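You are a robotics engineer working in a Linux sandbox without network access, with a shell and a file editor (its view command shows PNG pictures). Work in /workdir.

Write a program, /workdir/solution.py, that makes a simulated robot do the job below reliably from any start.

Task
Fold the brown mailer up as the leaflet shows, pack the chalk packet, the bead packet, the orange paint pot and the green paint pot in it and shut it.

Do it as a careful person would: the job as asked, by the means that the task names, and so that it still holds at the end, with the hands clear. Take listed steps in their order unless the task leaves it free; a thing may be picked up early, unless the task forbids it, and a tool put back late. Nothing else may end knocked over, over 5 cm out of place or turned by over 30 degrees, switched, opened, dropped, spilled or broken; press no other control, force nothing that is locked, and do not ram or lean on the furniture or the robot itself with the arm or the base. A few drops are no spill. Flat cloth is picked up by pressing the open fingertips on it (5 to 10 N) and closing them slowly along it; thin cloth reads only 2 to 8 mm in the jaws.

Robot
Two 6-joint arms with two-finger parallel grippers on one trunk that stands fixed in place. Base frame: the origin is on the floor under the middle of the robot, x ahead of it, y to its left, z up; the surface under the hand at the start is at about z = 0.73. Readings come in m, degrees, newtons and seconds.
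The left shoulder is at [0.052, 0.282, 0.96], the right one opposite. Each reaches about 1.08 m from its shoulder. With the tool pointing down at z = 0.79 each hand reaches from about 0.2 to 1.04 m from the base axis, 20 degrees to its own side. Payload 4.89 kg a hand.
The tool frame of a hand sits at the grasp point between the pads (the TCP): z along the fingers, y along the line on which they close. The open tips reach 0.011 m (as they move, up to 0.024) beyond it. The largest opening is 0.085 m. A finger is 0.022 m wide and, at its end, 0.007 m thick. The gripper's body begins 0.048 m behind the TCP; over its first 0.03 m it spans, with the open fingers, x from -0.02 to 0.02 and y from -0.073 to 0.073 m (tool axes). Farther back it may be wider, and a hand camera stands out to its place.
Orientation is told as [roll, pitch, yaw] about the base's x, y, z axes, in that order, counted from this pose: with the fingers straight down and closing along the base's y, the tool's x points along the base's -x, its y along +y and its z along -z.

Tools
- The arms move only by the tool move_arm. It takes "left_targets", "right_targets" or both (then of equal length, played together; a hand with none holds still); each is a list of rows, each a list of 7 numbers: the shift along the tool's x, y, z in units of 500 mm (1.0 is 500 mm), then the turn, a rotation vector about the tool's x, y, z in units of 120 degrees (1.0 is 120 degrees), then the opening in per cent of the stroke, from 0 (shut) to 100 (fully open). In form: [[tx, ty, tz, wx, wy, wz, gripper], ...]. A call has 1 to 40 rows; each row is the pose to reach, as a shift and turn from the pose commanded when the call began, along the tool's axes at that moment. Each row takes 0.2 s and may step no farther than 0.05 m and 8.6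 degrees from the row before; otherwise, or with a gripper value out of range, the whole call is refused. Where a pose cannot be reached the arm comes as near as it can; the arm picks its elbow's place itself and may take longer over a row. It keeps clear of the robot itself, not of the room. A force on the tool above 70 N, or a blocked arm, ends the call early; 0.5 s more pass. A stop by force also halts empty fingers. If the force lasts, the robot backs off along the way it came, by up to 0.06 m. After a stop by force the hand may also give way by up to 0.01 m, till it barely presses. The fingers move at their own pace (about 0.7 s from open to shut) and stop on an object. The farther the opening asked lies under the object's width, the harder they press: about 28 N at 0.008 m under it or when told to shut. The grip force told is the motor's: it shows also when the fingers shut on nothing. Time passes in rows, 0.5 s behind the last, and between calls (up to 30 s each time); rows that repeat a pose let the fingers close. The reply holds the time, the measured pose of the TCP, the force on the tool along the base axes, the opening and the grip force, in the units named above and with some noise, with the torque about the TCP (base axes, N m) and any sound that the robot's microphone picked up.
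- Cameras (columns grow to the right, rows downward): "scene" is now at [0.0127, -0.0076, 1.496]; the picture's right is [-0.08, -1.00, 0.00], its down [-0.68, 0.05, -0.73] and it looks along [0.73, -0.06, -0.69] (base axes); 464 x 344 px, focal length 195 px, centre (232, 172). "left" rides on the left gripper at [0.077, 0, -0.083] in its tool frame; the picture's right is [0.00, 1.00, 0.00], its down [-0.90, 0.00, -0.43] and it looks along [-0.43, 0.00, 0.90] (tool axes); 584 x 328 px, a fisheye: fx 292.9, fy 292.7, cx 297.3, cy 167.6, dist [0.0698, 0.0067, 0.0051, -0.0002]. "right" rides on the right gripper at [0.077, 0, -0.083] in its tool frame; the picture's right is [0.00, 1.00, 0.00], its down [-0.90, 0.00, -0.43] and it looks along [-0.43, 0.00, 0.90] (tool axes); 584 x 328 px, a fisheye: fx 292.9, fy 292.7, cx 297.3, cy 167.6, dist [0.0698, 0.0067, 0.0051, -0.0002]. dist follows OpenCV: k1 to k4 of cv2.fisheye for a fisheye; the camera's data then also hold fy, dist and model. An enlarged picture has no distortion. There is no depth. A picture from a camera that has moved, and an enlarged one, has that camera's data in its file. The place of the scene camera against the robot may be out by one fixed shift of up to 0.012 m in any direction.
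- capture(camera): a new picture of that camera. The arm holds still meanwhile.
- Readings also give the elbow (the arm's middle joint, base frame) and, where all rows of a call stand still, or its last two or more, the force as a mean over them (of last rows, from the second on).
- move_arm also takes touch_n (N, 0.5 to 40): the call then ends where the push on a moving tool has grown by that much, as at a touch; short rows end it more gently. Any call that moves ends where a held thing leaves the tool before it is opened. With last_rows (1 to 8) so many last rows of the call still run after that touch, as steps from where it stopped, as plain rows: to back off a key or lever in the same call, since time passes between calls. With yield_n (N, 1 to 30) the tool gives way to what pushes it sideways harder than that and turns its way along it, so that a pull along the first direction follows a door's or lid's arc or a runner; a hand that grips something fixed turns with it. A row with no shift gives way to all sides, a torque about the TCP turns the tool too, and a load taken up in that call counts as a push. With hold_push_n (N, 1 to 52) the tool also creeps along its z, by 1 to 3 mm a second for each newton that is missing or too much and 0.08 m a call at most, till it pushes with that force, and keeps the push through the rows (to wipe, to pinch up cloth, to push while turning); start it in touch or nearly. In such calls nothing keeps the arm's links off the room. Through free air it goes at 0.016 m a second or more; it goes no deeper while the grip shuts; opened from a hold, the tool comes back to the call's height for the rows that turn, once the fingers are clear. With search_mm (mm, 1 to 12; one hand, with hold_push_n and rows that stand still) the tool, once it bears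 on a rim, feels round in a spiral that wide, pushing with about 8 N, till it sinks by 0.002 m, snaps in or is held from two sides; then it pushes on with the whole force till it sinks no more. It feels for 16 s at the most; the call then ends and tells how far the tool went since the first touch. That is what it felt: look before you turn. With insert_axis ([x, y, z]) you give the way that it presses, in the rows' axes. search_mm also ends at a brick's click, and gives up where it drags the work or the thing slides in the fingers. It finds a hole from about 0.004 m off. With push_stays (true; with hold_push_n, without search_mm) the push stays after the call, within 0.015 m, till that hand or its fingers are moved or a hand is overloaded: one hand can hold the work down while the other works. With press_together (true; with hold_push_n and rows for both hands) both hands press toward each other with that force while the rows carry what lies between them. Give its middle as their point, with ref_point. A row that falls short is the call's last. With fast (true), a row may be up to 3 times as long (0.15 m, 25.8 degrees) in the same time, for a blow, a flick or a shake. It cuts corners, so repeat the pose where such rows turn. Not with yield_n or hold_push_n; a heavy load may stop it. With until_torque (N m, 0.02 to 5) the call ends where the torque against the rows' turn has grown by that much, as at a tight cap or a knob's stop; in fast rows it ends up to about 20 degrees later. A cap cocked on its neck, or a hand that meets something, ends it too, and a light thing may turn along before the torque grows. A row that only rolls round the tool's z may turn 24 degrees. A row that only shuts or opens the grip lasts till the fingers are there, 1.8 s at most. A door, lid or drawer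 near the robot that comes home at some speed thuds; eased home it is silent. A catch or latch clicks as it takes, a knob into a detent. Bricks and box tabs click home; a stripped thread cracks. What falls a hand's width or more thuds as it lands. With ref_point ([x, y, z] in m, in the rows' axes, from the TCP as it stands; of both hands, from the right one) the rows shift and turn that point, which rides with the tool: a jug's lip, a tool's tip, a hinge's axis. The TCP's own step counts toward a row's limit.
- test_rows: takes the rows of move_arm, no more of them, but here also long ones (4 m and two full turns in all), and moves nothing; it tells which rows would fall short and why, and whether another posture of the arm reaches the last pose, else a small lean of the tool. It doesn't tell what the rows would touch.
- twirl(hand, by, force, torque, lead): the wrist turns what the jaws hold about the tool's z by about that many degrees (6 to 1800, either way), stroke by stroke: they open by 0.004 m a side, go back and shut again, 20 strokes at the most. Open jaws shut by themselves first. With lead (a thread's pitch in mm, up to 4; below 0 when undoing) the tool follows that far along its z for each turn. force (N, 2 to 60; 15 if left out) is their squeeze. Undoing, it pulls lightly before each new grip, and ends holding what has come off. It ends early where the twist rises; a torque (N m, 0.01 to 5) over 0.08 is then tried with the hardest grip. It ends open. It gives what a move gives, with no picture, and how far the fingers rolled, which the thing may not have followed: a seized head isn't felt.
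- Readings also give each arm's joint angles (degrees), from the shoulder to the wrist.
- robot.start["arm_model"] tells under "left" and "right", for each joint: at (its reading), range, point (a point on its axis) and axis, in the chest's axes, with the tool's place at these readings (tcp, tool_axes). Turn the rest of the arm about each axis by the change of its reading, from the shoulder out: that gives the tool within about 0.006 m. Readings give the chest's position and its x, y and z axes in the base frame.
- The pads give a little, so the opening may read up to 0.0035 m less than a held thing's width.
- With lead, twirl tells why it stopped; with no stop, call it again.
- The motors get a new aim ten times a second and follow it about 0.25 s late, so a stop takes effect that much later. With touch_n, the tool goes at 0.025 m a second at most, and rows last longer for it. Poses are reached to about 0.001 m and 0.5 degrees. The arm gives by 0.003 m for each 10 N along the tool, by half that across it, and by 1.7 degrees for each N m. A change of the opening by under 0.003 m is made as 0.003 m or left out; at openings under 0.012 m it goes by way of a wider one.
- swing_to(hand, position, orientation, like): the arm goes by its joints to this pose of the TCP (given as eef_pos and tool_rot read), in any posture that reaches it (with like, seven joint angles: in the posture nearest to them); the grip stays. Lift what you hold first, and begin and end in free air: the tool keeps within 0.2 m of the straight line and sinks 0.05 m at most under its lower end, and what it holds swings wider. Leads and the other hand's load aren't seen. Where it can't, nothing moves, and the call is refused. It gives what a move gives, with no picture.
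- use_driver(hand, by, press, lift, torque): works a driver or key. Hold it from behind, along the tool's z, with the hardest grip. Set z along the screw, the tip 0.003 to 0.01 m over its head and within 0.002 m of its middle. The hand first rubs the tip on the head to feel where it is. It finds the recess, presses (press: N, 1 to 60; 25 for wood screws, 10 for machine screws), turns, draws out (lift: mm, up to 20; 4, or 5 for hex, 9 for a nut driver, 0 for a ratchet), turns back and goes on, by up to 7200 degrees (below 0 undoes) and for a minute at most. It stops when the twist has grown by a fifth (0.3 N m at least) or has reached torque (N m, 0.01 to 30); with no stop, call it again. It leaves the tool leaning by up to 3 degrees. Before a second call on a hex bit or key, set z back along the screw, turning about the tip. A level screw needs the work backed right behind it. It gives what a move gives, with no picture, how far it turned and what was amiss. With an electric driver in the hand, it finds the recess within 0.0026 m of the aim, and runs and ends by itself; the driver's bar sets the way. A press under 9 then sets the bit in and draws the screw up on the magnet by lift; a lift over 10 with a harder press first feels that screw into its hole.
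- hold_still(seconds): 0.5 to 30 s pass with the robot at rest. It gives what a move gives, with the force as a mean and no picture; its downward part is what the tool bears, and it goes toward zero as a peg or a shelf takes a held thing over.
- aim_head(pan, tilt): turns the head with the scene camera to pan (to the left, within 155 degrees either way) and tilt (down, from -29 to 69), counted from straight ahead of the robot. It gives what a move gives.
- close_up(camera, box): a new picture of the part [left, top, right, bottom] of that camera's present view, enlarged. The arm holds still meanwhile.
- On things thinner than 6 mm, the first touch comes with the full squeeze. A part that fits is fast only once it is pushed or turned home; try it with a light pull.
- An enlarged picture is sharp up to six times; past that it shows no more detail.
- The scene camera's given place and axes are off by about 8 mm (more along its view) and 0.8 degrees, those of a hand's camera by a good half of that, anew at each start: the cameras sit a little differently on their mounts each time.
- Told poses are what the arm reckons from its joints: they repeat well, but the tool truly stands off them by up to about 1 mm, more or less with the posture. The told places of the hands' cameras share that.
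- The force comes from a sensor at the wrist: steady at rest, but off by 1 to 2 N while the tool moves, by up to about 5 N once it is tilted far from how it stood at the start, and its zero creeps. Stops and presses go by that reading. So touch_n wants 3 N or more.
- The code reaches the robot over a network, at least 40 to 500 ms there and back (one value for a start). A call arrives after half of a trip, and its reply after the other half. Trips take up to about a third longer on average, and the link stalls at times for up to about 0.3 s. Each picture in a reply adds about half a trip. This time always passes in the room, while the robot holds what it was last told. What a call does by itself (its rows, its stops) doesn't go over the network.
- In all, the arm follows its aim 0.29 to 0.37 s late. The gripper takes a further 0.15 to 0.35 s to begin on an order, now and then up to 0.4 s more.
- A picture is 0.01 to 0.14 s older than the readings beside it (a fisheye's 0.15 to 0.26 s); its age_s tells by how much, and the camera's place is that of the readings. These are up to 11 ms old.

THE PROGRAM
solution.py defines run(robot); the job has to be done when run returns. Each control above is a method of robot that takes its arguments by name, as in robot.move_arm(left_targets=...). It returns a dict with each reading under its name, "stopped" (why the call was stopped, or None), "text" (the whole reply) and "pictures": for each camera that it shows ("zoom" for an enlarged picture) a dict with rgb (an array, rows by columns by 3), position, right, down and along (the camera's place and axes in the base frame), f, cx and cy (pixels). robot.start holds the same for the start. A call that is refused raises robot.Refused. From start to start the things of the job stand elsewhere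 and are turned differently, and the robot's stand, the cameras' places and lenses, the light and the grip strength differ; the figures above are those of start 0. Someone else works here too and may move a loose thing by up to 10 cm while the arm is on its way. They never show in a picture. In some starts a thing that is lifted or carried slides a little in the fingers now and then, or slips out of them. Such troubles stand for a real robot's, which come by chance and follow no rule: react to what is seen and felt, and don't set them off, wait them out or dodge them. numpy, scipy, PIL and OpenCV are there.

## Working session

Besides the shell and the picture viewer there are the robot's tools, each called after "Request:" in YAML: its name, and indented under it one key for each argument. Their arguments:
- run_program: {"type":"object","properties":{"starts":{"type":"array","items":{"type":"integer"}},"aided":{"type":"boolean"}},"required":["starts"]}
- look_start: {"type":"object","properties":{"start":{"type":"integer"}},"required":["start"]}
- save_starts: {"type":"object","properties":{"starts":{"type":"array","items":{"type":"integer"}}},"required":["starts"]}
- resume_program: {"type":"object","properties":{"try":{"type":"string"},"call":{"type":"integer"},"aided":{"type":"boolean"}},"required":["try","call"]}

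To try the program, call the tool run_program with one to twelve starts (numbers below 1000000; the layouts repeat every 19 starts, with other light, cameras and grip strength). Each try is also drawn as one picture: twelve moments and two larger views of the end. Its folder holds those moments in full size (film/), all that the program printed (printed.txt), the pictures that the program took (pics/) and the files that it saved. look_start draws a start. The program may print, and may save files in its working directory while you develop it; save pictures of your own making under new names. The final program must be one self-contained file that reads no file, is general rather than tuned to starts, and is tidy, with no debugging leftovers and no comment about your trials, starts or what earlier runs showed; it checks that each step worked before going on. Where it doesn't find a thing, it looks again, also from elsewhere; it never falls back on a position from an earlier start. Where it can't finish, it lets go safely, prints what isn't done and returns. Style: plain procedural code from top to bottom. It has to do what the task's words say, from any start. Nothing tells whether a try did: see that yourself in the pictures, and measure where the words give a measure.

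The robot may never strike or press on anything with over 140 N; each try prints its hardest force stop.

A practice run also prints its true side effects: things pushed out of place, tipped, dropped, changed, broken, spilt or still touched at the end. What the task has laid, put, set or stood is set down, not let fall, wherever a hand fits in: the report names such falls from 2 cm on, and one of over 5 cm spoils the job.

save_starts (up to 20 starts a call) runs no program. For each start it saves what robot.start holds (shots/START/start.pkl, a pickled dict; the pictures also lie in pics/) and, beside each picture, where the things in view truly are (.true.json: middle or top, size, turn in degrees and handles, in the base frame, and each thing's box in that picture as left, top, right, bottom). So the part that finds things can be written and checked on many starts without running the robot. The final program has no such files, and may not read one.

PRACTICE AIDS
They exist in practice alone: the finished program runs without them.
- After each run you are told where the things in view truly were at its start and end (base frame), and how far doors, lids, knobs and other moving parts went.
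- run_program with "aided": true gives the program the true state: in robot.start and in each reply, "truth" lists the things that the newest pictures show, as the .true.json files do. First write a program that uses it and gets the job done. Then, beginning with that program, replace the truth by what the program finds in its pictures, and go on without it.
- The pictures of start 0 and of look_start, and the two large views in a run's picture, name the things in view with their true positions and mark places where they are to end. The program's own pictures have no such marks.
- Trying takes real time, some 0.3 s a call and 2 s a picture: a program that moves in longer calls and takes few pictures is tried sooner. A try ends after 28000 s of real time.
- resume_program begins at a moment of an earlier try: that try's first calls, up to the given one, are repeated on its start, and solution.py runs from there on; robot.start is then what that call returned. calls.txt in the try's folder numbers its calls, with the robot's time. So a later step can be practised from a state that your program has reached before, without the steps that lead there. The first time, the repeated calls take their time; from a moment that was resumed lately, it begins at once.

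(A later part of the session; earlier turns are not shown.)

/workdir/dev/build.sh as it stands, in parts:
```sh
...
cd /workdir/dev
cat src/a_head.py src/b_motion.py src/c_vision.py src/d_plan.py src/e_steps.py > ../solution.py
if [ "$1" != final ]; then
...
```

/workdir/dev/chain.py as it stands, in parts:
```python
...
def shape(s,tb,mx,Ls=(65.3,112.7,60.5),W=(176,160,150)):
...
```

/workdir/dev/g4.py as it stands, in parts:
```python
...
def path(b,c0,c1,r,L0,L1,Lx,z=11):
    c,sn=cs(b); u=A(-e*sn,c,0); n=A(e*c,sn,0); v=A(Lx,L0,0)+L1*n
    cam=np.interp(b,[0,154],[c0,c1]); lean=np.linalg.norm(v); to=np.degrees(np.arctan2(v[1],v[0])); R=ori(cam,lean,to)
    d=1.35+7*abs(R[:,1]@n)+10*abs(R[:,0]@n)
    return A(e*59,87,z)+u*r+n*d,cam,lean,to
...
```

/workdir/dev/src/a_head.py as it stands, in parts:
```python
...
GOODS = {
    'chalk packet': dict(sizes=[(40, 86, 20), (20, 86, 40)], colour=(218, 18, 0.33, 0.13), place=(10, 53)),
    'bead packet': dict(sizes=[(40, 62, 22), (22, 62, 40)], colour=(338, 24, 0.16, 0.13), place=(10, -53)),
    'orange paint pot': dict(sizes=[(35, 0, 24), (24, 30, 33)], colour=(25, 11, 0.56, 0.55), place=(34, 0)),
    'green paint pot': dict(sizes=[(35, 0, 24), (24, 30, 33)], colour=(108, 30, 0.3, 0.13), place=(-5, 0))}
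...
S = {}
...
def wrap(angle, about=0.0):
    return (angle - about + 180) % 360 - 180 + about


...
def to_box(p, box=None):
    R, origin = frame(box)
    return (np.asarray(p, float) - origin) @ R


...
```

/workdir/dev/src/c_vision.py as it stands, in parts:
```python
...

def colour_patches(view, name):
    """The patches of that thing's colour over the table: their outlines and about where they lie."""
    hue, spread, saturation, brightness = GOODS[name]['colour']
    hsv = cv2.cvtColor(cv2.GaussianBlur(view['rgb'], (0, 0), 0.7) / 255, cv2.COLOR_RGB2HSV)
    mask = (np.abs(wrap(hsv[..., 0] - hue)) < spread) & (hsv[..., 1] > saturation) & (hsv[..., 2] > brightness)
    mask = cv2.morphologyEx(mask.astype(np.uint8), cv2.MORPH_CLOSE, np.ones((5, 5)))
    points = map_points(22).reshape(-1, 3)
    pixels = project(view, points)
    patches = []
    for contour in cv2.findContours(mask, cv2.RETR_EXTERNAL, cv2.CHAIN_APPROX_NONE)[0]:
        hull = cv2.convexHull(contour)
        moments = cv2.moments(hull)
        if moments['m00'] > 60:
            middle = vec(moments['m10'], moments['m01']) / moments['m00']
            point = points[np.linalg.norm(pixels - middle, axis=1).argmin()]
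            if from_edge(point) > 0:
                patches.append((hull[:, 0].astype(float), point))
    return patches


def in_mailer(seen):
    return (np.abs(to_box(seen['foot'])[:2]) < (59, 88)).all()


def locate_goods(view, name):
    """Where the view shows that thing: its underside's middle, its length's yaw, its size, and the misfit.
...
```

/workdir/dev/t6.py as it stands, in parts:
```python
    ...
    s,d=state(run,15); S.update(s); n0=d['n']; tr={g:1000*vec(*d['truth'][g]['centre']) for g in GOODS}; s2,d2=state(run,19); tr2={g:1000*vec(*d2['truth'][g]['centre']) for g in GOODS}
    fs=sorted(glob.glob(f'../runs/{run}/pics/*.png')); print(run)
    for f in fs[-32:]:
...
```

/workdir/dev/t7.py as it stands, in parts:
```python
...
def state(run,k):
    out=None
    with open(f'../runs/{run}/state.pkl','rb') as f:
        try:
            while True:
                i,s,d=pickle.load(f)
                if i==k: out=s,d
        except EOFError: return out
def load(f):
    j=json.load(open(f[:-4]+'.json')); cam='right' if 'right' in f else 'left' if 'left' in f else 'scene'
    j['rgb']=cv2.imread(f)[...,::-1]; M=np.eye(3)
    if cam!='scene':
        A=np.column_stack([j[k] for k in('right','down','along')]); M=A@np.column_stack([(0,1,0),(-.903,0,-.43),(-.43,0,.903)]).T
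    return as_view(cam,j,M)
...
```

```bash
cd /workdir/dev; cat t7.py | head -40; nproc; grep -n "roll_side.*!!" ../runs/0[56]*/log.txt | cut -c1-330
```

```text
import pickle,json,glob,sys,time,numpy as np
exec(''.join(open('src/'+f).read() for f in ('a_head.py','b_motion.py','c_vision.py')))
def state(run,k):
    out=None
    with open(f'../runs/{run}/state.pkl','rb') as f:
        try:
            while True:
                i,s,d=pickle.load(f)
                if i==k: out=s,d
        except EOFError: return out
def load(f):
    j=json.load(open(f[:-4]+'.json')); cam='right' if 'right' in f else 'left' if 'left' in f else 'scene'
    j['rgb']=cv2.imread(f)[...,::-1]; M=np.eye(3)
    if cam!='scene':
        A=np.column_stack([j[k] for k in('right','down','along')]); M=A@np.column_stack([(0,1,0),(-.903,0,-.43),(-.43,0,.903)]).T
    return as_view(cam,j,M)
def overlay(v,box,k=3):
    im=cv2.resize(v['rgb'][...,::-1].astype(np.uint8),None,fx=k,fy=k,interpolation=cv2.INTER_CUBIC)
    for r in folded_rims(box):
        for p in project(v,r).reshape(-1,2): cv2.circle(im,tuple(int(x) for x in (p+.5)*k),1,(0,0,255),-1)
    return im
if __name__=='__main__':
    run=sys.argv[1]; s,d=state(run,21); S.update(s); v=load(sorted(glob.glob(f'../runs/{run}/pics/*left.png'))[-1])
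    S['box'].update(lid=90,tuck=90); print(S['box'])
    for loose in (dict(lid=10),dict(lid=10,back=2),{}):
        b,sh=locate_mailer([v],loose); print(b['x'],b['y'],b['yaw'],b['lid'],b['back'],sh)
    cv2.imwrite('/tmp/o.png',overlay(v,b)[150:850,450:1350])
2
../runs/050_start14/log.txt:199:191 536s roll_side:1017 | L(-23,84,24.8) w16.1 F(1,-2,2) | R F(-1,0,3) lfe=90 LI=125 LO=90 LT=45 lbe=90 @-3.3,1.0,0.3 !!stopped in row 29 (left hand): the held thing left the tool; the commanded pose is now the measured one 
../runs/050_start18/log.txt:205:191 527s roll_side:1017 | L(-23,84,24.4) w15.2 F(0,-0,-1) | R F(0,1,4) lfe=90 LI=125 LO=90 LT=46 lbe=90 @-1.5,-0.4,-0.2 !!stopped in row 29 (left hand): the held thing left the tool; the commanded pose is now the measured one 
../runs/050_start3/log.txt:145:140 424s roll_side:1017 | L F(-0,0,3) | R(-24,-86,24.5) w13.4 F(0,0,2) rfe=90 RI=123 RO=90 RT=51 rbe=90 @-0.3,-1.1,-0.6 !!stopped in row 29 (right hand): the held thing left the tool; the commanded pose is now the measured one 
../runs/050_start3/log.txt:190:182 527s roll_side:1017 | L(-24,85,25.2) w16.0 F(0,-1,2) | R F(-1,-0,3) lfe=90 LI=126 LO=90 LT=44 lbe=90 @-1.0,0.5,0.4 !!stopped in row 29 (left hand): the held thing left the tool; the commanded pose is now the measured one 
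../runs/050_start5/log.txt:201:193 553s roll_side:1017 | L(-23,84,25.1) w16.4 F(2,2,-0) | R F(-0,-0,2) lfe=90 LI=126 LO=90 LT=44 lbe=90 B=88 @-3.4,0.8,0.6 !!stopped in row 29 (left hand): the held thing left the tool; the commanded pose is now the measured one 
../runs/053_start20/log.txt:202:194 504s roll_side:1056 | L(-24,86,24.1) w20.2 F(-1,2,0) | R F(0,0,0) lfe=90 LI=131 LO=90 LT=34 lbe=90 @-2.6,3.8,-0.4 !!stopped in row 29 (right hand): the force on the tool passed its limit at 70 N (the readings are from after the stop); the commanded pose is now the measured one 
../runs/053_start21/log.txt:195:187 479s roll_side:1056 | L(-19,81,31.6) w22.4 F(-3,-2,2) | R F(-0,-0,4) lfe=90 LI=135 LT=25 LO=90 lbe=90 @-3.0,-0.4,0.4 !!stopped in row 26 (left hand): the held thing left the tool; the commanded pose is now the measured one 
../runs/053_start21/log.txt:197:189 482s roll_side:1056 | L(-23,85,23.9) w14.8 F(-4,-3,1) | R F(-0,1,4) LI=125 LT=47 @-3.0,-0.4,-0.6 !!stopped in row 3 (left hand): the held thing left the tool; the commanded pose is now the measured one 
../runs/053_start23/log.txt:152:147 392s roll_side:1056 | L F(-1,-0,3) | R(-24,-84,25.8) w16.4 F(-1,2,0) rfe=90 RI=122 RO=90 RT=47 rbe=90 @-1.2,0.3,0.1 !!stopped in row 29 (right hand): the held thing left the tool; the commanded pose is now the measured one 
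../runs/053_start23/log.txt:153:148 394s roll_side:1056 | L(-2,15,7.4) w0.0 F(-2,0,5) | R(-23,-86,24.0) w15.6 F(0,3,-1) RT=50 @-1.2,-1.7,0.1 !!stopped in row 2 (right hand): the held thing left the tool; the commanded pose is now the measured one 
../runs/053_start23/log.txt:203:195 492s roll_side:1056 | L(-23,84,26.3) w15.2 F(1,-2,5) | R F(2,1,4) lfe=90 LI=125 LO=90 LT=46 lbe=90 @-2.0,0.6,0.9 !!stopped in row 29 (left hand): the held thing left the tool; the commanded pose is now the measured one 
../runs/053_start25/log.txt:152:147 399s roll_side:1056 | L F(-1,1,3) | R(-24,-85,24.1) w15.2 F(0,3,0) rfe=90 RI=122 RO=90 RT=51 rbe=90 @-1.4,-1.7,-0.7 !!stopped in row 29 (right hand): the held thing left the tool; the commanded pose is now the measured one 
../runs/053_start25/log.txt:199:191 494s roll_side:1056 | L(-24,85,25.0) w16.0 F(-0,-4,-1) | R F(0,0,4) lfe=90 LI=126 LO=90 LT=44 lbe=90 @-0.8,0.7,0.3 !!stopped in row 29 (left hand): the held thing left the tool; the commanded pose is now the measured one 
../runs/053_start26/log.txt:180:171 445s roll_side:1056 | L F(1,-1,5) | R(-22,-84,27.0) w16.0 F(-0,-1,1) rfe=90 RI=122 RO=90 RT=48 rbe=90 @-1.3,-1.0,0.2 !!stopped in row 29 (right hand): the held thing left the tool; the commanded pose is now the measured one 
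../runs/053_start26/log.txt:226:214 538s roll_side:1056 | L(-23,85,24.7) w15.2 F(-3,-2,-2) | R F(0,1,3) lfe=90 LI=125 LO=90 LT=47 lbe=90 @-1.0,0.6,1.1 !!stopped in row 29 (left hand): the held thing left the tool; the commanded pose is now the measured one 
../runs/053_start27/log.txt:167:157 424s roll_side:1056 | L F(0,-1,2) | R(-22,-84,28.2) w17.3 F(-1,3,-1) rfe=90 RI=122 RO=90 RT=46 rbe=90 @-1.1,-0.3,-0.1 !!stopped in row 29 (right hand): the held thing left the tool; the commanded pose is now the measured one 
../runs/053_start27/log.txt:168:158 426s roll_side:1056 | L(-1,16,7.1) w0.0 F(-1,1,8) | R(-23,-86,24.7) w16.0 F(-1,4,-0) RT=50 B=81 @0.1,-2.2,0.9 !!stopped in row 2 (right hand): the held thing left the tool; the commanded pose is now the measured one 
../runs/053_start27/log.txt:230:216 555s roll_side:1056 | L(-23,85,25.2) w14.0 F(1,2,-0) | R F(-0,1,4) lfe=90 LI=124 LO=90 LT=49 lbe=90 @-1.4,0.3,1.2 !!stopped in row 29 (left hand): the held thing left the tool; the commanded pose is now the measured one 
../runs/053_start28/log.txt:219:207 536s roll_side:1056 | L(-23,85,24.8) w15.6 F(2,-4,-2) | R F(1,0,2) lfe=90 LI=126 LO=90 LT=45 lbe=90  !!stopped in row 29 (left hand): the held thing left the tool; the commanded pose is now the measured one 
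../runs/053_start29/log.txt:154:149 424s roll_side:1056 | L F(-4,4,15) | R(-23,-84,25.6) w15.1 F(0,1,1) rfe=90 RI=123 RO=90 RT=48 rbe=90 @-2.8,1.1,-0.2 !!stopped in row 29 (right hand): the held thing left the tool; the commanded pose is now the measured one 
../runs/053_start29/log.txt:198:190 520s roll_side:1056 | L(-23,85,25.5) w14.0 F(0,-1,-1) | R F(1,1,3) lfe=90 LI=124 LO=90 LT=49 lbe=90 @-4.4,0.5,0.7 !!stopped in row 29 (left hand): the held thing left the tool; the commanded pose is now the measured one 
../runs/053_start30/log.txt:160:155 419s roll_side:1056 | L F(-1,0,4) | R(-23,-86,25.5) w15.1 F(-2,-1,1) rfe=90 RI=121 RO=90 RT=50 rbe=90 @-2.2,-0.9,0.3 !!stopped in row 29 (right hand): the held thing left the tool; the commanded pose is now the measured one 
../runs/053_start30/log.txt:205:196 512s roll_side:1056 | L(-23,86,24.3) w16.5 F(-2,-1,1) | R F(-0,-0,2) lfe=90 LI=125 LO=90 LT=45 lbe=90 @-2.7,1.7,0.4 !!stopped in row 29 (left hand): the held thing left the tool; the commanded pose is now the measured one 
../runs/053_start31/log.txt:155:150 406s roll_side:1057 | L F(0,1,4) | R(-22,-86,26.8) w11.5 F(-2,-0,-2) RT=52 @-2.9,0.1,-1.2 !!stopped in row 2 (right hand): the held thing left the tool; the commanded pose is now the measured one 
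../runs/053_start31/log.txt:200:192 501s roll_side:1056 | L(-24,85,25.8) w16.4 F(-2,2,1) | R F(0,0,1) lfe=90 LI=126 LO=90 LT=43 lbe=90 @-1.8,1.8,0.0 !!stopped in row 29 (left hand): the held thing left the tool; the commanded pose is now the measured one 
../runs/053_start32/log.txt:150:145 407s roll_side:1056 | L F(-1,-0,3) | R(-24,-85,26.2) w15.6 F(0,0,1) rfe=90 RI=123 RO=90 RT=48 rbe=90 @-4.1,-1.7,-0.1 !!stopped in row 29 (right hand): the held thing left the tool; the commanded pose is now the measured one 
../runs/053_start32/log.txt:196:188 504s roll_side:1056 | L(-23,85,25.6) w15.1 F(-3,-2,-1) | R F(-1,0,5) lfe=90 LI=125 LO=90 LT=46 lbe=90 @-4.7,0.6,1.0 !!stopped in row 29 (left hand): the held thing left the tool; the commanded pose is now the measured one 
../runs/053_start34/log.txt:149:144 420s roll_side:1056 | L F(0,0,1) | R(-21,-84,27.1) w17.3 F(0,0,0) rfe=90 RI=123 RO=90 RT=45 rbe=90 @-2.3,-1.5,-0.3 !!stopped in row 29 (right hand): the held thing left the tool; the commanded pose is now the measured one 
../runs/053_start34/log.txt:150:145 422s roll_side:1056 | L(-2,16,7.3) w0.0 F(-0,-0,4) | R(-23,-85,24.7) w16.3 F(0,3,1) RT=48  !!stopped in row 2 (right hand): the held thing left the tool; the commanded pose is now the measured one 
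../runs/053_start34/log.txt:197:189 525s roll_side:1056 | L(-23,85,25.8) w15.6 F(-1,-4,2) | R F(0,0,3) lfe=90 LI=126 LO=90 LT=45 lbe=90 @-3.0,-0.2,0.3 !!stopped in row 29 (left hand): the held thing left the tool; the commanded pose is now the measured one 
../runs/054_start38/log.txt:211:203 618s roll_side:1076 | L(-22,85,25.5) w16.4 F(-0,-0,2) | R F(-0,0,3) lfe=90 LI=126 LO=90 LT=44 lbe=90 @-2.8,0.4,0.2 !!stopped in row 29 (left hand): the held thing left the tool; the commanded pose is now the measured one 
../runs/054_start41/log.txt:162:157 459s roll_side:1076 | L F(-2,1,5) | R(-23,-85,25.2) w16.5 F(-2,0,1) rfe=90 RI=122 RO=90 RT=48 rbe=90 @-1.4,-1.4,-0.6 !!stopped in row 29 (right hand): the held thing left the tool; the commanded pose is now the measured one 
../runs/054_start41/log.txt:209:201 565s roll_side:1076 | L(-23,85,26.4) w15.9 F(-1,2,-2) | R F(-1,0,2) lfe=90 LI=126 LO=90 LT=44 lbe=90 @-0.9,0.4,0.3 !!stopped in row 29 (left hand): the held thing left the tool; the commanded pose is now the measured one 
../runs/054_start43/log.txt:163:158 473s roll_side:1076 | L F(-2,0,2) | R(-22,-85,26.3) w16.4 F(-1,0,1) rfe=90 RI=122 RO=90 RT=48 rbe=90 @-1.8,-0.6,0.2 !!stopped in row 29 (right hand): the held thing left the tool; the commanded pose is now the measured one 
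../runs/054_start43/log.txt:213:205 588s roll_side:1076 | L(-24,85,24.4) w16.1 F(5,-1,1) | R F(-1,-0,2) lfe=90 LI=126 LO=90 LT=44 lbe=90 @-2.1,0.5,0.3 !!stopped in row 29 (left hand): the held thing left the tool; the commanded pose is now the measured one 
../runs/054_start45/log.txt:161:156 456s roll_side:1076 | L F(-1,-0,3) | R(-23,-85,25.2) w15.7 F(-2,0,-1) rfe=90 RI=121 RO=90 RT=50 rbe=90 B=82 @-2.2,-1.1,0.5 !!stopped in row 29 (right hand): the held thing left the tool; the commanded pose is now the measured one 
../runs/054_start45/log.txt:209:201 564s roll_side:1076 | L(-21,85,26.4) w14.3 F(1,-1,0) | R F(-1,-0,4) lfe=90 LI=125 LO=90 LT=47 lbe=90 @-1.9,0.7,0.3 !!stopped in row 29 (left hand): the held thing left the tool; the commanded pose is now the measured one 
../runs/054_start46/log.txt:232:214 577s roll_side:1076 | L(-23,84,25.7) w15.5 F(-3,-4,3) | R F(-0,1,4) lfe=90 LI=127 LO=90 LT=44 @-3.5,-0.4,1.0 !!stopped in row 29 (left hand): the held thing left the tool; the commanded pose is now the measured one 
../runs/054_start47/log.txt:212:204 550s roll_side:1076 | L(-23,85,26.3) w14.9 F(-1,-2,2) | R F(0,1,1) lfe=90 LI=125 LO=90 LT=47 lbe=90 @-2.4,0.2,0.8 !!stopped in row 29 (left hand): the held thing left the tool; the commanded pose is now the measured one 
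../runs/054_start49/log.txt:162:157 435s roll_side:1076 | L F(-1,1,3) | R(-24,-86,25.9) w14.8 F(-3,-2,-4) rfe=90 RI=121 RO=90 RT=50 rbe=90 @-3.7,-2.1,0.2 !!stopped in row 29 (right hand): the held thing left the tool; the commanded pose is now the measured one 
../runs/054_start49/log.txt:214:205 545s roll_side:1076 | L(-24,86,25.3) w13.7 F(2,-1,4) | R F(-1,-0,3) lfe=90 LI=124 LO=90 LT=49 lbe=90 @-4.0,0.2,0.0 !!stopped in row 29 (left hand): the held thing left the tool; the commanded pose is now the measured one 
../runs/054_start52/log.txt:161:156 446s roll_side:1076 | L F(-1,1,2) | R(-16,-79,33.2) w18.4 F(-0,-2,1) RT=38 RI=127 rfe=91 RO=90 rbe=90 @-1.8,4.2,0.1 !!stopped in row 27 (left hand): the force on the tool passed its limit at 70 N (the readings are from after the stop); the commanded pose is now the measured one 
../runs/054_start52/log.txt:162:157 448s roll_side:1076 | L(-2,16,7.3) w0.0 F(-2,1,6) | R(-21,-84,27.2) w16.0 F(-1,1,1) RI=121 RT=50 @-2.8,1.2,0.1 !!stopped in row 3 (right hand): the held thing left the tool; the commanded pose is now the measured one 
../runs/054_start52/log.txt:212:204 560s roll_side:1076 | L(-24,86,23.9) w15.6 F(-2,-2,1) | R F(-1,-0,4) lfe=90 LI=125 LO=90 LT=46 lbe=90 F=88 @-3.8,1.6,1.1 !!stopped in row 29 (left hand): the held thing left the tool; the commanded pose is now the measured one 
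../runs/054_start54/log.txt:163:158 425s roll_side:1076 | L F(-1,-0,4) | R(-24,-85,26.2) w15.2 F(-1,7,-0) rfe=90 RI=122 RO=90 RT=50 rbe=90 @-2.8,-0.4,-1.3 !!stopped in row 29 (right hand): the held thing left the tool; the commanded pose is now the measured one 
../runs/054_start54/log.txt:214:206 532s roll_side:1076 | L(-23,85,25.1) w15.2 F(1,-1,0) | R F(1,1,4) lfe=90 LI=125 LO=90 LT=46 lbe=90 @-3.8,0.4,0.8 !!stopped in row 29 (left hand): the held thing left the tool; the commanded pose is now the measured one 
../runs/054_start55/log.txt:161:156 476s roll_side:1076 | L F(0,-1,2) | R(-23,-86,25.2) w15.2 F(-2,4,-1) rfe=90 RI=122 RO=90 RT=49 rbe=90 @-0.8,-1.3,0.2 !!stopped in row 29 (right hand): the held thing left the tool; the commanded pose is now the measured one 
../runs/054_start55/log.txt:212:204 600s roll_side:1076 | L(-23,86,25.1) w14.0 F(-2,-3,1) | R F(-0,-1,2) lfe=90 LI=124 LO=90 LT=50 lbe=90 @-2.9,0.9,0.1 !!stopped in row 29 (left hand): the held thing left the tool; the commanded pose is now the measured one 
../runs/054_start60/log.txt:158:153 458s roll_side:1076 | L F(-0,1,4) | R(-23,-86,25.1) w16.3 F(-1,-1,-2) rfe=90 RI=122 RO=90 RT=48 rbe=90 @-1.6,-1.9,-0.0 !!stopped in row 29 (right hand): the held thing left the tool; the commanded pose is now the measured one 
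../runs/054_start60/log.txt:203:195 564s roll_side:1076 | L(-23,85,25.3) w16.3 F(2,-4,2) | R F(-1,0,3) lfe=90 LI=126 LO=90 LT=43 lbe=90 @-1.4,0.8,-0.3 !!stopped in row 29 (left hand): the held thing left the tool; the commanded pose is now the measured one 
../runs/058_start46/log.txt:178:168 468s roll_side:1109 | L F(-1,-0,6) | R(-24,-84,26.0) w16.4 F(-1,2,-1) rfe=90 RI=122 RO=90 RT=47 rbe=90 @-1.8,-0.6,-0.0 !!stopped in row 29 (right hand): the held thing left the tool; the commanded pose is now the measured one 
../runs/058_start46/log.txt:179:169 470s roll_side:1109 | L(-1,16,7.4) w0.0 F(-2,0,5) | R(-23,-86,25.2) w15.5 F(-2,1,1) RT=50 @-1.7,-1.6,-0.0 !!stopped in row 2 (right hand): the held thing left the tool; the commanded pose is now the measured one 
../runs/058_start46/log.txt:238:224 598s roll_side:1109 | L(-22,83,25.4) w16.4 F(-4,-3,1) | R F(1,2,4) lfe=90 LI=127 LO=90 LT=43 lbe=90  !!stopped in row 28 (left hand): the held thing left the tool; the commanded pose is now the measured one 
../runs/058_start46/log.txt:239:225 600s roll_side:1109 | L(-23,86,24.7) w15.5 F(-3,-3,2) | R(-2,-15,8.0) w0.0 F(-1,1,3) LT=45 @-2.6,1.5,-0.8 !!stopped in row 2 (left hand): the held thing left the tool; the commanded pose is now the measured one 
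../runs/058_start56/log.txt:169:161 457s roll_side:1109 | L F(-0,-0,4) | R(-22,-85,25.4) w13.5 F(1,0,-3) rfe=90 RI=122 RO=90 RT=51 rbe=90 @-1.5,0.2,-0.3 !!stopped in row 29 (right hand): the held thing left the tool; the commanded pose is now the measured one 
../runs/058_start56/log.txt:214:203 558s roll_side:1109 | L(-22,86,26.2) w14.7 F(-3,-2,-5) | R F(1,1,3) lfe=90 LI=125 LO=90 LT=46 lbe=90 @-2.9,1.6,0.6 !!stopped in row 29 (left hand): the held thing left the tool; the commanded pose is now the measured one 
../runs/058_start57/log.txt:164:162 425s roll_side:1109 | L F(-0,-0,4) | R(-24,-85,25.6) w15.5 F(-1,4,-2) rfe=90 RI=122 RO=90 RT=49 rbe=90 @-1.6,-0.4,-0.0 !!stopped in row 29 (right hand): the held thing left the tool; the commanded pose is now the measured one 
../runs/058_start57/log.txt:213:208 526s roll_side:1109 | L(-19,83,28.3) w16.8 F(-0,3,0) | R F(-0,-2,4) lfe=90 LI=128 LO=90 LT=40 lbe=90 @-1.7,-0.9,0.1 !!stopped in row 27 (left hand): the held thing left the tool; the commanded pose is now the measured one 
../runs/058_start57/log.txt:214:209 528s roll_side:1109 | L(-22,83,26.2) w15.5 F(-2,-0,3) | R(-2,-15,8.0) w0.0 F(1,0,4) LI=126 LT=44  !!stopped in row 3 (left hand): the held thing left the tool; the commanded pose is now the measured one 
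../runs/058_start58/log.txt:170:168 495s roll_side:1109 | L F(-0,-1,2) | R(-24,-85,24.9) w16.1 F(-0,1,1) rfe=90 RI=122 RO=90 RT=48 rbe=90 @-2.4,-0.8,-0.5 !!stopped in row 29 (right hand): the held thing left the tool; the commanded pose is now the measured one 
../runs/058_start59/log.txt:162:160 408s roll_side:1109 | L F(-1,-1,4) | R(-22,-84,26.1) w16.4 F(-4,2,1) rfe=90 RI=123 RO=90 RT=47 rbe=90 @-2.0,-0.4,-0.7 !!stopped in row 29 (right hand): the held thing left the tool; the commanded pose is now the measured one 
../runs/058_start59/log.txt:163:161 410s roll_side:1109 | L(-2,15,8.3) w0.0 F(-1,-1,2) | R(-23,-86,24.8) w15.6 F(-4,1,1) RT=49 @-2.0,-2.4,-0.7 !!stopped in row 2 (right hand): the held thing left the tool; the commanded pose is now the measured one 
../runs/058_start61/log.txt:255:248 595s roll_side:1109 | L(-24,85,24.9) w16.0 F(3,2,-1) | R F(-1,-0,2) lfe=90 LI=126 LO=90 LT=44 lbe=90 @-2.4,0.3,0.1 !!stopped in row 29 (left hand): the held thing left the tool; the commanded pose is now the measured one 
../runs/058_start62/log.txt:159:157 435s roll_side:1109 | L F(1,0,2) | R(-23,-85,25.5) w14.8 F(1,1,-0) rfe=90 RI=122 RO=90 RT=50 rbe=90 @-2.8,-0.8,-1.0 !!stopped in row 29 (right hand): the held thing left the tool; the commanded pose is now the measured one 
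../runs/058_start62/log.txt:212:207 550s roll_side:1109 | L(-23,85,25.7) w15.2 F(2,0,2) | R F(0,1,2) lfe=90 LI=125 LO=90 LT=46 lbe=90 @-3.0,0.6,0.3 !!stopped in row 29 (left hand): the held thing left the tool; the commanded pose is now the measured one 
../runs/058_start63/log.txt:167:165 426s roll_side:1109 | L F(-1,-0,3) | R(-24,-84,26.0) w15.2 F(3,-3,-1) rfe=90 RI=122 RO=90 RT=50 rbe=90 @-2.9,0.6,-0.1 !!stopped in row 29 (right hand): the held thing left the tool; the commanded pose is now the measured one 
../runs/058_start63/log.txt:213:208 516s roll_side:1109 | L(-22,85,25.2) w15.2 F(1,-2,-1) | R F(1,0,2) lfe=90 LI=125 LO=90 LT=46 lbe=90 @-2.8,0.3,0.8 !!stopped in row 29 (left hand): the held thing left the tool; the commanded pose is now the measured one 
../runs/058_start64/log.txt:206:201 534s roll_side:1109 | L(-23,85,24.9) w16.1 F(-0,0,0) | R F(0,0,4) lfe=90 LI=126 LO=90 LT=44 lbe=90  !!stopped in row 29 (left hand): the held thing left the tool; the commanded pose is now the measured one 
../runs/058_start65/log.txt:240:226 585s roll_side:1109 | L(-23,85,24.9) w16.0 F(4,-1,5) | R F(-0,-0,1) lfe=90 LI=126 LO=90 LT=44 lbe=90 @-3.9,-0.0,-0.3 !!stopped in row 29 (left hand): the held thing left the tool; the commanded pose is now the measured one 
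../runs/058_start66/log.txt:165:163 421s roll_side:1109 | L F(1,1,3) | R(-17,-81,30.2) w16.8 F(-1,-3,0) rfe=90 RI=125 RO=90 RT=43 rbe=90 @-0.6,2.3,1.1 t1 !!stopped in row 28 (right hand): the held thing left the tool; the commanded pose is now the measured one 
../runs/058_start66/log.txt:166:164 423s roll_side:1109 | L(-1,16,7.9) w0.0 F(-0,-1,3) | R(-23,-83,26.5) w14.4 F(-1,1,0) RI=123 RT=48 @-1.6,2.3,0.1 !!stopped in row 2 (right hand): the held thing left the tool; the commanded pose is now the measured one 
../runs/058_start66/log.txt:212:207 517s roll_side:1109 | L(-24,85,25.1) w16.8 F(-1,-1,-1) | R F(-0,0,2) lfe=90 LI=126 LO=90 LT=44 lbe=90 @-3.4,1.1,-0.1 !!stopped in row 29 (left hand): the held thing left the tool; the commanded pose is now the measured one 
../runs/058_start67/log.txt:165:160 443s roll_side:1109 | L F(0,-1,2) | R(-22,-86,24.0) w15.1 F(-1,2,-2) rfe=90 RI=121 RO=90 RT=50 rbe=90 @-2.8,-1.9,-0.2 !!stopped in row 29 (right hand): the held thing left the tool; the commanded pose is now the measured one 
../runs/058_start67/log.txt:213:205 548s roll_side:1109 | L(-22,85,25.1) w13.9 F(-1,-1,2) | R F(0,0,2) lfe=90 LI=124 LO=90 LT=49 lbe=90 @-4.8,-0.0,0.7 !!stopped in row 29 (left hand): the held thing left the tool; the commanded pose is now the measured one 
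../runs/060_start103/log.txt:175:165 444s roll_side:1109 | L F(-1,-0,5) | R(-25,-85,26.5) w15.7 F(-1,-0,0) rfe=90 RI=122 RO=90 RT=49 rbe=90 @-1.8,-1.6,-0.2 !!stopped in row 29 (right hand): the held thing left the tool; the commanded pose is now the measured one 
../runs/060_start103/log.txt:236:222 573s roll_side:1109 | L(-23,85,26.4) w16.0 F(0,-2,1) | R F(-0,0,2) lfe=90 LI=126 LO=90 LT=44 lbe=90 @-2.7,1.7,0.3 !!stopped in row 29 (left hand): the held thing left the tool; the commanded pose is now the measured one 
../runs/066_start68/log.txt:162:160 458s roll_side:1109 | L F(-1,-1,4) | R(-23,-84,26.9) w16.4 F(-1,0,-1) rfe=90 RI=122 RO=90 RT=48 rbe=90 @-3.0,-0.3,-0.3 !!stopped in row 28 (right hand): the held thing left the tool; the commanded pose is now the measured one 
../runs/066_start68/log.txt:163:161 460s roll_side:1109 | L(-1,16,7.5) w0.0 F(-2,-1,5) | R(-23,-86,24.1) w15.5 F(-0,1,-3) RT=50 @-3.0,-1.3,-0.3 !!stopped in row 2 (right hand): the held thing left the tool; the commanded pose is now the measured one 
../runs/066_start68/log.txt:211:205 566s roll_side:1109 | L(-23,85,24.2) w15.3 F(1,1,-1) | R F(-0,0,4) lfe=90 LI=125 LO=90 LT=47 lbe=90 @-4.4,0.7,0.7 !!stopped in row 29 (left hand): the held thing left the tool; the commanded pose is now the measured one 
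../runs/066_start69/log.txt:165:163 432s roll_side:1109 | L F(-1,0,2) | R(-23,-86,25.5) w16.0 F(-0,1,-3) rfe=90 RI=121 RO=90 RT=49 rbe=90 @-1.9,-1.1,0.3 !!stopped in row 29 (right hand): the held thing left the tool; the commanded pose is now the measured one 
../runs/066_start70/log.txt:210:205 514s roll_side:1109 | L(-22,85,25.4) w15.5 F(-4,1,2) | R F(-1,0,3) lfe=90 LI=126 LO=90 LT=45 lbe=90 @-2.6,0.6,0.3 !!stopped in row 29 (left hand): the held thing left the tool; the commanded pose is now the measured one 
../runs/066_start71/log.txt:166:164 444s roll_side:1109 | L F(1,0,3) | R(-23,-84,25.4) w16.4 F(2,4,4) rfe=90 RI=122 RO=90 RT=47 rbe=90 @-2.3,-0.1,-0.0 !!stopped in row 29 (right hand): the held thing left the tool; the commanded pose is now the measured one 
../runs/066_start71/log.txt:167:165 446s roll_side:1109 | L(-2,15,6.6) w0.0 F(0,-1,5) | R(-24,-86,23.4) w15.7 F(4,6,4) RT=51  !!stopped in row 2 (right hand): the held thing left the tool; the commanded pose is now the measured one 
../runs/066_start71/log.txt:215:210 548s roll_side:1109 | L(-25,85,24.4) w15.7 F(-0,-2,0) | R F(-0,-0,4) lfe=90 LI=125 LO=90 LT=46 lbe=90 @-3.1,-0.3,0.7 !!stopped in row 29 (left hand): the held thing left the tool; the commanded pose is now the measured one 
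../runs/066_start72/log.txt:163:161 456s roll_side:1109 | L F(-0,1,7) | R(-23,-85,24.5) w15.7 F(-2,1,2) rfe=90 RI=122 RO=90 RT=49 rbe=90 @-2.1,-0.7,-0.1 !!stopped in row 29 (right hand): the held thing left the tool; the commanded pose is now the measured one 
../runs/066_start72/log.txt:214:209 572s roll_side:1109 | L(-21,85,26.2) w16.1 F(0,-2,1) | R F(-0,1,2) lfe=90 LI=125 LO=90 LT=45 lbe=90 @-2.3,0.8,0.7 !!stopped in row 29 (left hand): the held thing left the tool; the commanded pose is now the measured one 
../runs/066_start73/log.txt:216:211 527s roll_side:1109 | L(-23,85,25.3) w14.9 F(1,-1,-0) | R F(-1,-1,4) lfe=90 LI=126 LO=90 LT=47 lbe=90 @-3.6,-0.1,0.8 !!stopped in row 29 (left hand): the held thing left the tool; the commanded pose is now the measured one 
../runs/066_start74/log.txt:161:159 419s roll_side:1109 | L F(0,-1,3) | R(-24,-86,25.6) w16.1 F(0,1,2) rfe=90 RI=122 RO=90 RT=48 rbe=90 @-1.3,-2.0,0.1 !!stopped in row 29 (right hand): the held thing left the tool; the commanded pose is now the measured one 
../runs/066_start74/log.txt:212:207 525s roll_side:1109 | L(-21,85,25.6) w14.5 F(-1,0,1) | R F(0,-0,3) lfe=90 LI=125 LO=90 LT=48 lbe=90 @-2.6,-0.3,-0.0 !!stopped in row 29 (left hand): the held thing left the tool; the commanded pose is now the measured one 
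../runs/066_start75/log.txt:166:159 424s roll_side:1109 | L F(-1,1,3) | R(-22,-83,27.3) w18.5 F(-0,-1,-2) rfe=90 RI=124 RO=90 RT=43 rbe=90 @-0.8,0.4,0.7 !!stopped in row 29 (left hand): the force on the tool passed its limit at 70 N (the readings are from after the stop); the commanded pose is now the measured one 
../runs/066_start75/log.txt:167:160 426s roll_side:1109 | L(-1,15,7.3) w0.0 F(-0,0,4) | R(-23,-84,25.9) w16.1 F(-0,1,-4) RI=122 RT=48 @-0.8,-0.6,0.7 !!stopped in row 2 (right hand): the held thing left the tool; the commanded pose is now the measured one 
../runs/066_start75/log.txt:219:209 531s roll_side:1109 | L(-23,85,24.5) w15.1 F(2,-1,2) | R F(-0,1,4) lfe=90 LI=125 LO=90 LT=47 lbe=90 @-1.5,0.6,0.4 !!stopped in row 29 (left hand): the held thing left the tool; the commanded pose is now the measured one 
../runs/066_start76/log.txt:207:202 542s roll_side:1109 | L(-24,86,24.7) w13.9 F(-1,-2,2) | R F(-1,0,4) lfe=90 LI=124 LO=90 LT=50 lbe=90 @-1.8,1.8,1.4 !!stopped in row 29 (left hand): the held thing left the tool; the commanded pose is now the measured one 
../runs/066_start77/log.txt:209:204 549s roll_side:1109 | L(-23,85,26.2) w16.8 F(-1,-1,1) | R F(1,0,2) lfe=90 LI=127 LO=90 LT=42 lbe=90 @-1.3,1.2,0.1 !!stopped in row 29 (left hand): the held thing left the tool; the commanded pose is now the measured one 
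../runs/066_start78/log.txt:164:162 477s roll_side:1109 | L F(0,0,1) | R(-24,-85,25.9) w15.7 F(2,0,-1) rfe=90 RI=122 RO=90 RT=48 rbe=90 @0.3,-0.6,-0.3 !!stopped in row 29 (right hand): the held thing left the tool; the commanded pose is now the measured one 
../runs/066_start78/log.txt:211:206 587s roll_side:1109 | L(-23,85,25.4) w16.0 F(1,-0,1) | R F(-0,0,2) lfe=90 LI=126 LO=90 LT=44 lbe=90 @-0.7,1.4,0.9 !!stopped in row 29 (left hand): the held thing left the tool; the commanded pose is now the measured one 
../runs/067_start81/log.txt:166:164 442s roll_side:1117 | L F(-1,1,3) | R(-23,-85,25.2) w16.4 F(0,2,0) rfe=90 RI=122 RO=90 RT=48 rbe=90 @-2.6,-1.7,0.0 !!stopped in row 29 (right hand): the held thing left the tool; the commanded pose is now the measured one 
../runs/067_start81/log.txt:167:165 444s roll_side:1117 | L(-2,15,7.6) w0.0 F(-1,1,3) | R(-24,-86,24.0) w13.9 F(0,1,0) RT=51  !!stopped in row 2 (right hand): the held thing left the tool; the commanded pose is now the measured one 
../runs/067_start81/log.txt:219:214 555s roll_side:1117 | L(-23,86,25.7) w16.1 F(-1,-1,-2) | R F(0,1,2) lfe=90 LI=126 LO=90 LT=44 lbe=90 @-2.2,1.4,0.3 !!stopped in row 29 (left hand): the held thing left the tool; the commanded pose is now the measured one 
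../runs/067_start84/log.txt:173:162 440s roll_side:1117 | L F(-2,-1,5) | R(-23,-84,26.3) w15.6 F(-0,3,2) rfe=90 RI=122 RO=90 RT=49 rbe=90 @-3.5,0.3,-1.7 !!stopped in row 29 (right hand): the held thing left the tool; the commanded pose is now the measured one 
../runs/067_start84/log.txt:233:218 570s roll_side:1117 | L(-22,85,27.2) w17.7 F(1,2,-1) | R F(-1,-2,4) lfe=90 LI=129 LO=90 LT=38 lbe=90 @-2.0,1.1,-0.5 !!stopped in row 29 (right hand): the force on the tool passed its limit at 70 N (the readings are from after the stop); the commanded pose is now the measured one 
../runs/067_start85/log.txt:160:158 429s roll_side:1117 | L F(-0,-1,2) | R(-23,-85,25.4) w14.8 F(0,1,-0) rfe=90 RI=121 RO=90 RT=51 rbe=90 @-1.6,-1.0,-0.3 !!stopped in row 29 (right hand): the held thing left the tool; the commanded pose is now the measured one 
../runs/067_start85/log.txt:206:201 530s roll_side:1117 | L(-24,85,25.6) w16.0 F(-3,-3,4) | R F(-1,1,2) lfe=90 LI=126 LO=90 LT=43 lbe=90 @-1.3,1.2,0.6 !!stopped in row 29 (left hand): the held thing left the tool; the commanded pose is now the measured one 
../runs/067_start94/log.txt:174:165 464s roll_side:1117 | L F(-1,-0,4) | R(-22,-85,25.5) w15.3 F(2,3,-3) rfe=90 RI=122 RO=90 RT=49 rbe=90 @-2.1,0.0,-0.3 !!stopped in row 29 (right hand): the held thing left the tool; the commanded pose is now the measured one 
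../runs/067_start94/log.txt:225:212 576s roll_side:1117 | L(-22,85,25.8) w14.3 F(-6,-0,-2) | R F(0,0,4) lfe=90 LI=125 LO=90 LT=48 lbe=90 @-0.9,0.9,0.1 !!stopped in row 29 (left hand): the held thing left the tool; the commanded pose is now the measured one 
```

```bash
cd /workdir/dev; cat > t13.py <<'EOF'
# statistics of the top-face colours of the goods in the aim pictures
from t7 import *
import os,re
out={n:[] for n in GOODS}
for r in sorted(glob.glob('../runs/05[3489]_*')+glob.glob('../runs/06[67]_*')):
    run=os.path.basename(r)
    try: s,d=state(run,16 if run>'055' else 19)
    except Exception as e: continue
    S.update(s)
    pics=sorted(glob.glob(r+'/pics/*right.png'))[3:]
    for p in pics:
        v=load(p); hsv=cv2.cvtColor(cv2.GaussianBlur(v['rgb'],(0,0),0.7)/255,cv2.COLOR_RGB2HSV)
        for n in GOODS:
            for hull,point in colour_patches(v,n):
                if cv2.contourArea(hull.astype(np.float32))<500: continue
                m=np.zeros(hsv.shape[:2],np.uint8); cv2.fillConvexPoly(m,hull.astype(np.int32),1); m=cv2.erode(m,np.ones((5,5)))>0
                px=hsv[m]; hue=GOODS[n]['colour'][0]; px=px[(np.abs(wrap(px[:,0]-hue))<45)&(px[:,1]>0.07)]
                if len(px)<50: continue
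                br=px[px[:,2]>=np.percentile(px[:,2],50)]; br=br[br[:,1]>=np.percentile(br[:,1],50)]
                out[n].append((run,os.path.basename(p),wrap(np.median(wrap(br[:,0]-hue)))+hue,np.median(br[:,1]),np.median(br[:,2])))
pickle.dump(out,open('/tmp/cols.pkl','wb'))
for n,o in out.items():
    a=np.array([x[2:] for x in o]); print(n,GOODS[n]['colour'],len(a)); print(np.percentile(a,[0,1,5,50,95,99,100],axis=0).round(2).T)
EOF
time python t13.py
```

```text
chalk packet (218, 18, 0.33, 0.13) 294
[[2.1032e+02 2.1608e+02 2.1637e+02 2.1790e+02 2.1914e+02 2.1968e+02
  2.2067e+02]
 [1.7000e-01 3.7000e-01 5.2000e-01 5.9000e-01 6.5000e-01 6.8000e-01
  7.0000e-01]
 [2.7000e-01 3.3000e-01 4.1000e-01 6.9000e-01 8.6000e-01 9.5000e-01
  9.9000e-01]]
bead packet (338, 24, 0.16, 0.13) 319
[[3.1961e+02 3.2352e+02 3.3173e+02 3.4747e+02 3.5593e+02 3.5883e+02
  3.6106e+02]
 [1.7000e-01 2.0000e-01 2.3000e-01 3.0000e-01 4.0000e-01 4.2000e-01
  4.5000e-01]
 [4.0000e-01 4.4000e-01 4.9000e-01 9.3000e-01 1.0000e+00 1.0000e+00
  1.0000e+00]]
orange paint pot (25, 11, 0.56, 0.55) 286
[[20.68 21.37 22.03 24.12 27.69 30.25 32.  ]
 [ 0.56  0.59  0.65  0.73  0.8   0.83  0.84]
 [ 0.58  0.64  0.68  0.93  1.    1.    1.  ]]
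green paint pot (108, 30, 0.3, 0.13) 390
[[ 93.05  94.68  99.74 106.37 114.69 117.89 119.12]
 [  0.4    0.4    0.43   0.5    0.57   0.59   0.61]
 [  0.23   0.26   0.31   0.65   0.78   0.85   0.9 ]]
real	0m27.446s
user	0m24.033s
sys	0m4.142s
```

```bash
cd /workdir/dev; cp -r src src_bak5; cat > t14.py <<'EOF'
from t7 import *
import os,re
part=int(sys.argv[1])
oldp=colour_patches
src=open('src/c_vision.py').read(); a=src.index('def colour_patches'); b=src.index('def in_mailer')
new=src[a:b].replace("def colour_patches","def newp").replace("hue, spread, saturation, brightness = GOODS[name]['colour']","hue, spread, saturation, brightness = (330,38,0.16,0.13)").replace("hsv[..., 1] > saturation","hsv[..., 1] > saturation - 0.09 * (hsv[..., 2] > 0.97)")
exec(new)
n='bead packet'; cnt=0
for r in sorted(glob.glob('../runs/05[3489]_*')+glob.glob('../runs/06[67]_*'))[part::2]:
    run=os.path.basename(r)
    try: s,d=state(run,16 if run>'055' else 19)
    except Exception as e: continue
    S.update(s)
    allp=sorted(glob.glob(r+'/pics/*.png')); pics=sorted(glob.glob(r+'/pics/*right.png'))[3:]
    pics+=[p for p in allp if 'zoom' in p and pics[0]<p<pics[4]]
    for p in pics:
        v=load(p); res=[]
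        for f in (oldp,newp):
            colour_patches=f; res.append(locate_goods(v,n))
        cnt+=1; o,w=res
        fm=lambda x: x and f"{to_box(x['foot']).round(0)} {x['yaw']%180:.0f} {x['size'][0]} {x['miss']:.3f}"
        if (o is None)!=(w is None) or o and (np.linalg.norm(o['foot']-w['foot'])>2.5 or w['miss']>o['miss']+0.015): print(run,os.path.basename(p),fm(o),'|',fm(w),flush=True)
print(cnt)
EOF
(OMP_NUM_THREADS=1 timeout 560 python t14.py 0 > /tmp/a0 2>&1 & OMP_NUM_THREADS=1 timeout 560 python t14.py 1 > /tmp/a1 2>&1; wait); cat /tmp/a0 /tmp/a1 | cut -c1-150 | head -90
```

```text
324
340
```

```bash
cd /workdir/dev; sed -i 's/            colour_patches=f; res/            t7.colour_patches=f; res/; s/^import os,re/import os,re,t7/' t14.py
(OMP_NUM_THREADS=1 timeout 560 python t14.py 0 > /tmp/a0 2>&1 & OMP_NUM_THREADS=1 timeout 560 python t14.py 1 > /tmp/a1 2>&1; wait); cat /tmp/a0 /tmp/a1 | cut -c1-150 | head -90
```

```text
053_start20 255_right.png None | [  47. -459.    3.] 83 40 0.012
053_start20 275_right.png [  45. -461.    3.] 79 40 0.027 | [  45. -458.    3.] 80 40 0.012
053_start23 290_zoom.png [  18. -232.    2.] 17 22 0.086 | [  22. -232.    2.] 18 22 0.079
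053_start30 291_zoom.png [  30. -228.    2.] 14 22 0.066 | [  47. -231.    3.] 180 40 0.027
053_start32 260_right.png None | [  47. -356.    3.] 96 40 0.010
053_start32 286_zoom.png [  40. -230.    2.] 12 22 0.072 | [  56. -234.    3.] 177 40 0.030
054_start46 306_right.png None | [  31. -299.    3.] 153 40 0.080
054_start46 315_zoom.png [  23. -231.    2.] 17 22 0.081 | [  25. -232.    2.] 20 22 0.071
054_start49 334_right.png None | [30.  2.  2.] 69 22 1.749
058_start46 360_right.png None | [28. -1.  2.] 70 22 1.372
058_start66 294_right.png [  93. -379.    3.] 63 40 0.023 | [  95. -377.    3.] 60 40 0.058
066_start68 305_right.png [  19. -412.    3.] 82 40 0.021 | [  23. -411.    3.] 73 40 0.062
066_start76 301_right.png [ 118. -400.    3.] 57 40 0.011 | [ 117. -399.    3.] 61 40 0.051
067_start81 301_right.png [ 106. -433.    3.] 161 40 0.015 | [ 109. -431.    3.] 167 40 0.019
067_start85 290_right.png [  63. -408.    3.] 64 40 0.035 | [  67. -410.    3.] 53 40 0.078
324
053_start27 319_zoom.png [  38. -231.    2.] 161 22 0.064 | [  51. -231.    3.] 167 40 0.060
053_start31 269_right.png [  91. -290.    2.] 18 22 0.057 | [ 113. -313.    3.] 174 40 0.016
053_start31 278_zoom.png [  24. -228.    2.] 19 22 0.086 | [  53. -233.    3.] 179 40 0.027
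054_start41 279_right.png [ 189. -363.    3.] 149 40 0.016 | [ 192. -366.    3.] 151 40 0.008
054_start45 275_right.png [  98. -425.    3.] 166 40 0.039 | [ 101. -428.    3.] 168 40 0.009
054_start45 298_right.png [  99. -427.    3.] 168 40 0.014 | [ 103. -430.    3.] 168 40 0.005
054_start45 314_right.png [  78. -342.    2.] 8 22 0.080 | [  98. -355.    3.] 168 40 0.007
054_start45 316_right.png [  96. -357.    3.] 172 40 0.020 | [  99. -356.    3.] 172 40 0.011
054_start45 293_zoom.png [  80. -420.    2.] 9 22 0.088 | [  99. -429.    3.] 169 40 0.014
054_start45 310_zoom.png None | [  96. -355.    3.] 168 40 0.021
054_start47 309_zoom.png None | [  15. -231.    2.] 20 22 0.082
054_start55 294_zoom.png None | [  20. -228.    2.] 20 22 0.078
058_start58 298_right.png [  64. -465.    3.] 78 40 0.013 | [  66. -463.    3.] 77 40 0.061
058_start61 346_right.png [ 133. -466.    3.] 30 40 0.052 | [ 133. -466.    3.] 29 40 0.078
058_start65 326_right.png [  21. -313.    3.] 80 40 0.018 | [  23. -311.    3.] 77 40 0.036
058_start67 305_right.png [  37. -437.    3.] 109 40 0.014 | [  38. -439.    3.] 109 40 0.042
066_start69 296_right.png [ 118. -311.    3.] 176 40 0.049 | [ 118. -315.    3.] 167 40 0.070
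066_start73 299_right.png [  70. -360.    3.] 161 40 0.005 | [  71. -359.    3.] 163 40 0.025
066_start75 307_right.png [  67. -419.    3.] 71 40 0.011 | [  68. -418.    3.] 69 40 0.028
067_start84 309_right.png [   3. -281.    2.] 61 22 0.066 | [  20. -308.    3.] 85 40 0.052
067_start84 313_right.png None | [  20. -314.    3.] 81 40 0.017
067_start84 322_right.png None | [  20. -314.    3.] 81 40 0.018
067_start84 369_right.png None | [26. 11.  2.] 70 22 2.669
340
```

```bash
cd /workdir/dev; cat > t15.py <<'EOF'
from t7 import *
L=[('058_start66',294),('066_start68',305),('066_start76',301),('067_start85',290),('058_start58',298),('053_start20',255),('053_start31',269),('054_start45',314),('067_start84',313)]
rows=[]
for run,k in L:
    v=load(f'../runs/{run}/pics/{k}_right.png'); hsv=cv2.cvtColor(cv2.GaussianBlur(v['rgb'],(0,0),0.7)/255,cv2.COLOR_RGB2HSV)
    H,Sa,V=hsv.transpose(2,0,1)
    old=(abs(wrap(H-338))<24)&(Sa>.16)&(V>.13); new=(abs(wrap(H-330))<38)&(Sa>.16-.09*(V>.97))&(V>.13)
    n,lab,st,c=cv2.connectedComponentsWithStats(new.astype(np.uint8)); i=1+st[1:,4].argmax(); x,y=c[i].astype(int); x=np.clip(x,75,584-75); y=np.clip(y,75,328-75)
    im=v['rgb'].astype(np.uint8); m=im//2; m[new&(H<20)]=(255,255,0); m[new&(H>200)]=(0,255,255); m[new&(Sa<=.16)]=(0,255,0); m[old]=(255,0,0)
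    rows.append(np.hstack([im[y-75:y+75,x-75:x+75],m[y-75:y+75,x-75:x+75]]))
W=np.vstack([np.hstack(rows[i:i+3]) for i in (0,3,6)]); cv2.imwrite('v.png',cv2.resize(W[...,::-1],None,fx=1.5,fy=1.5,interpolation=0))
EOF
python t15.py
```

```text
(no output)
```

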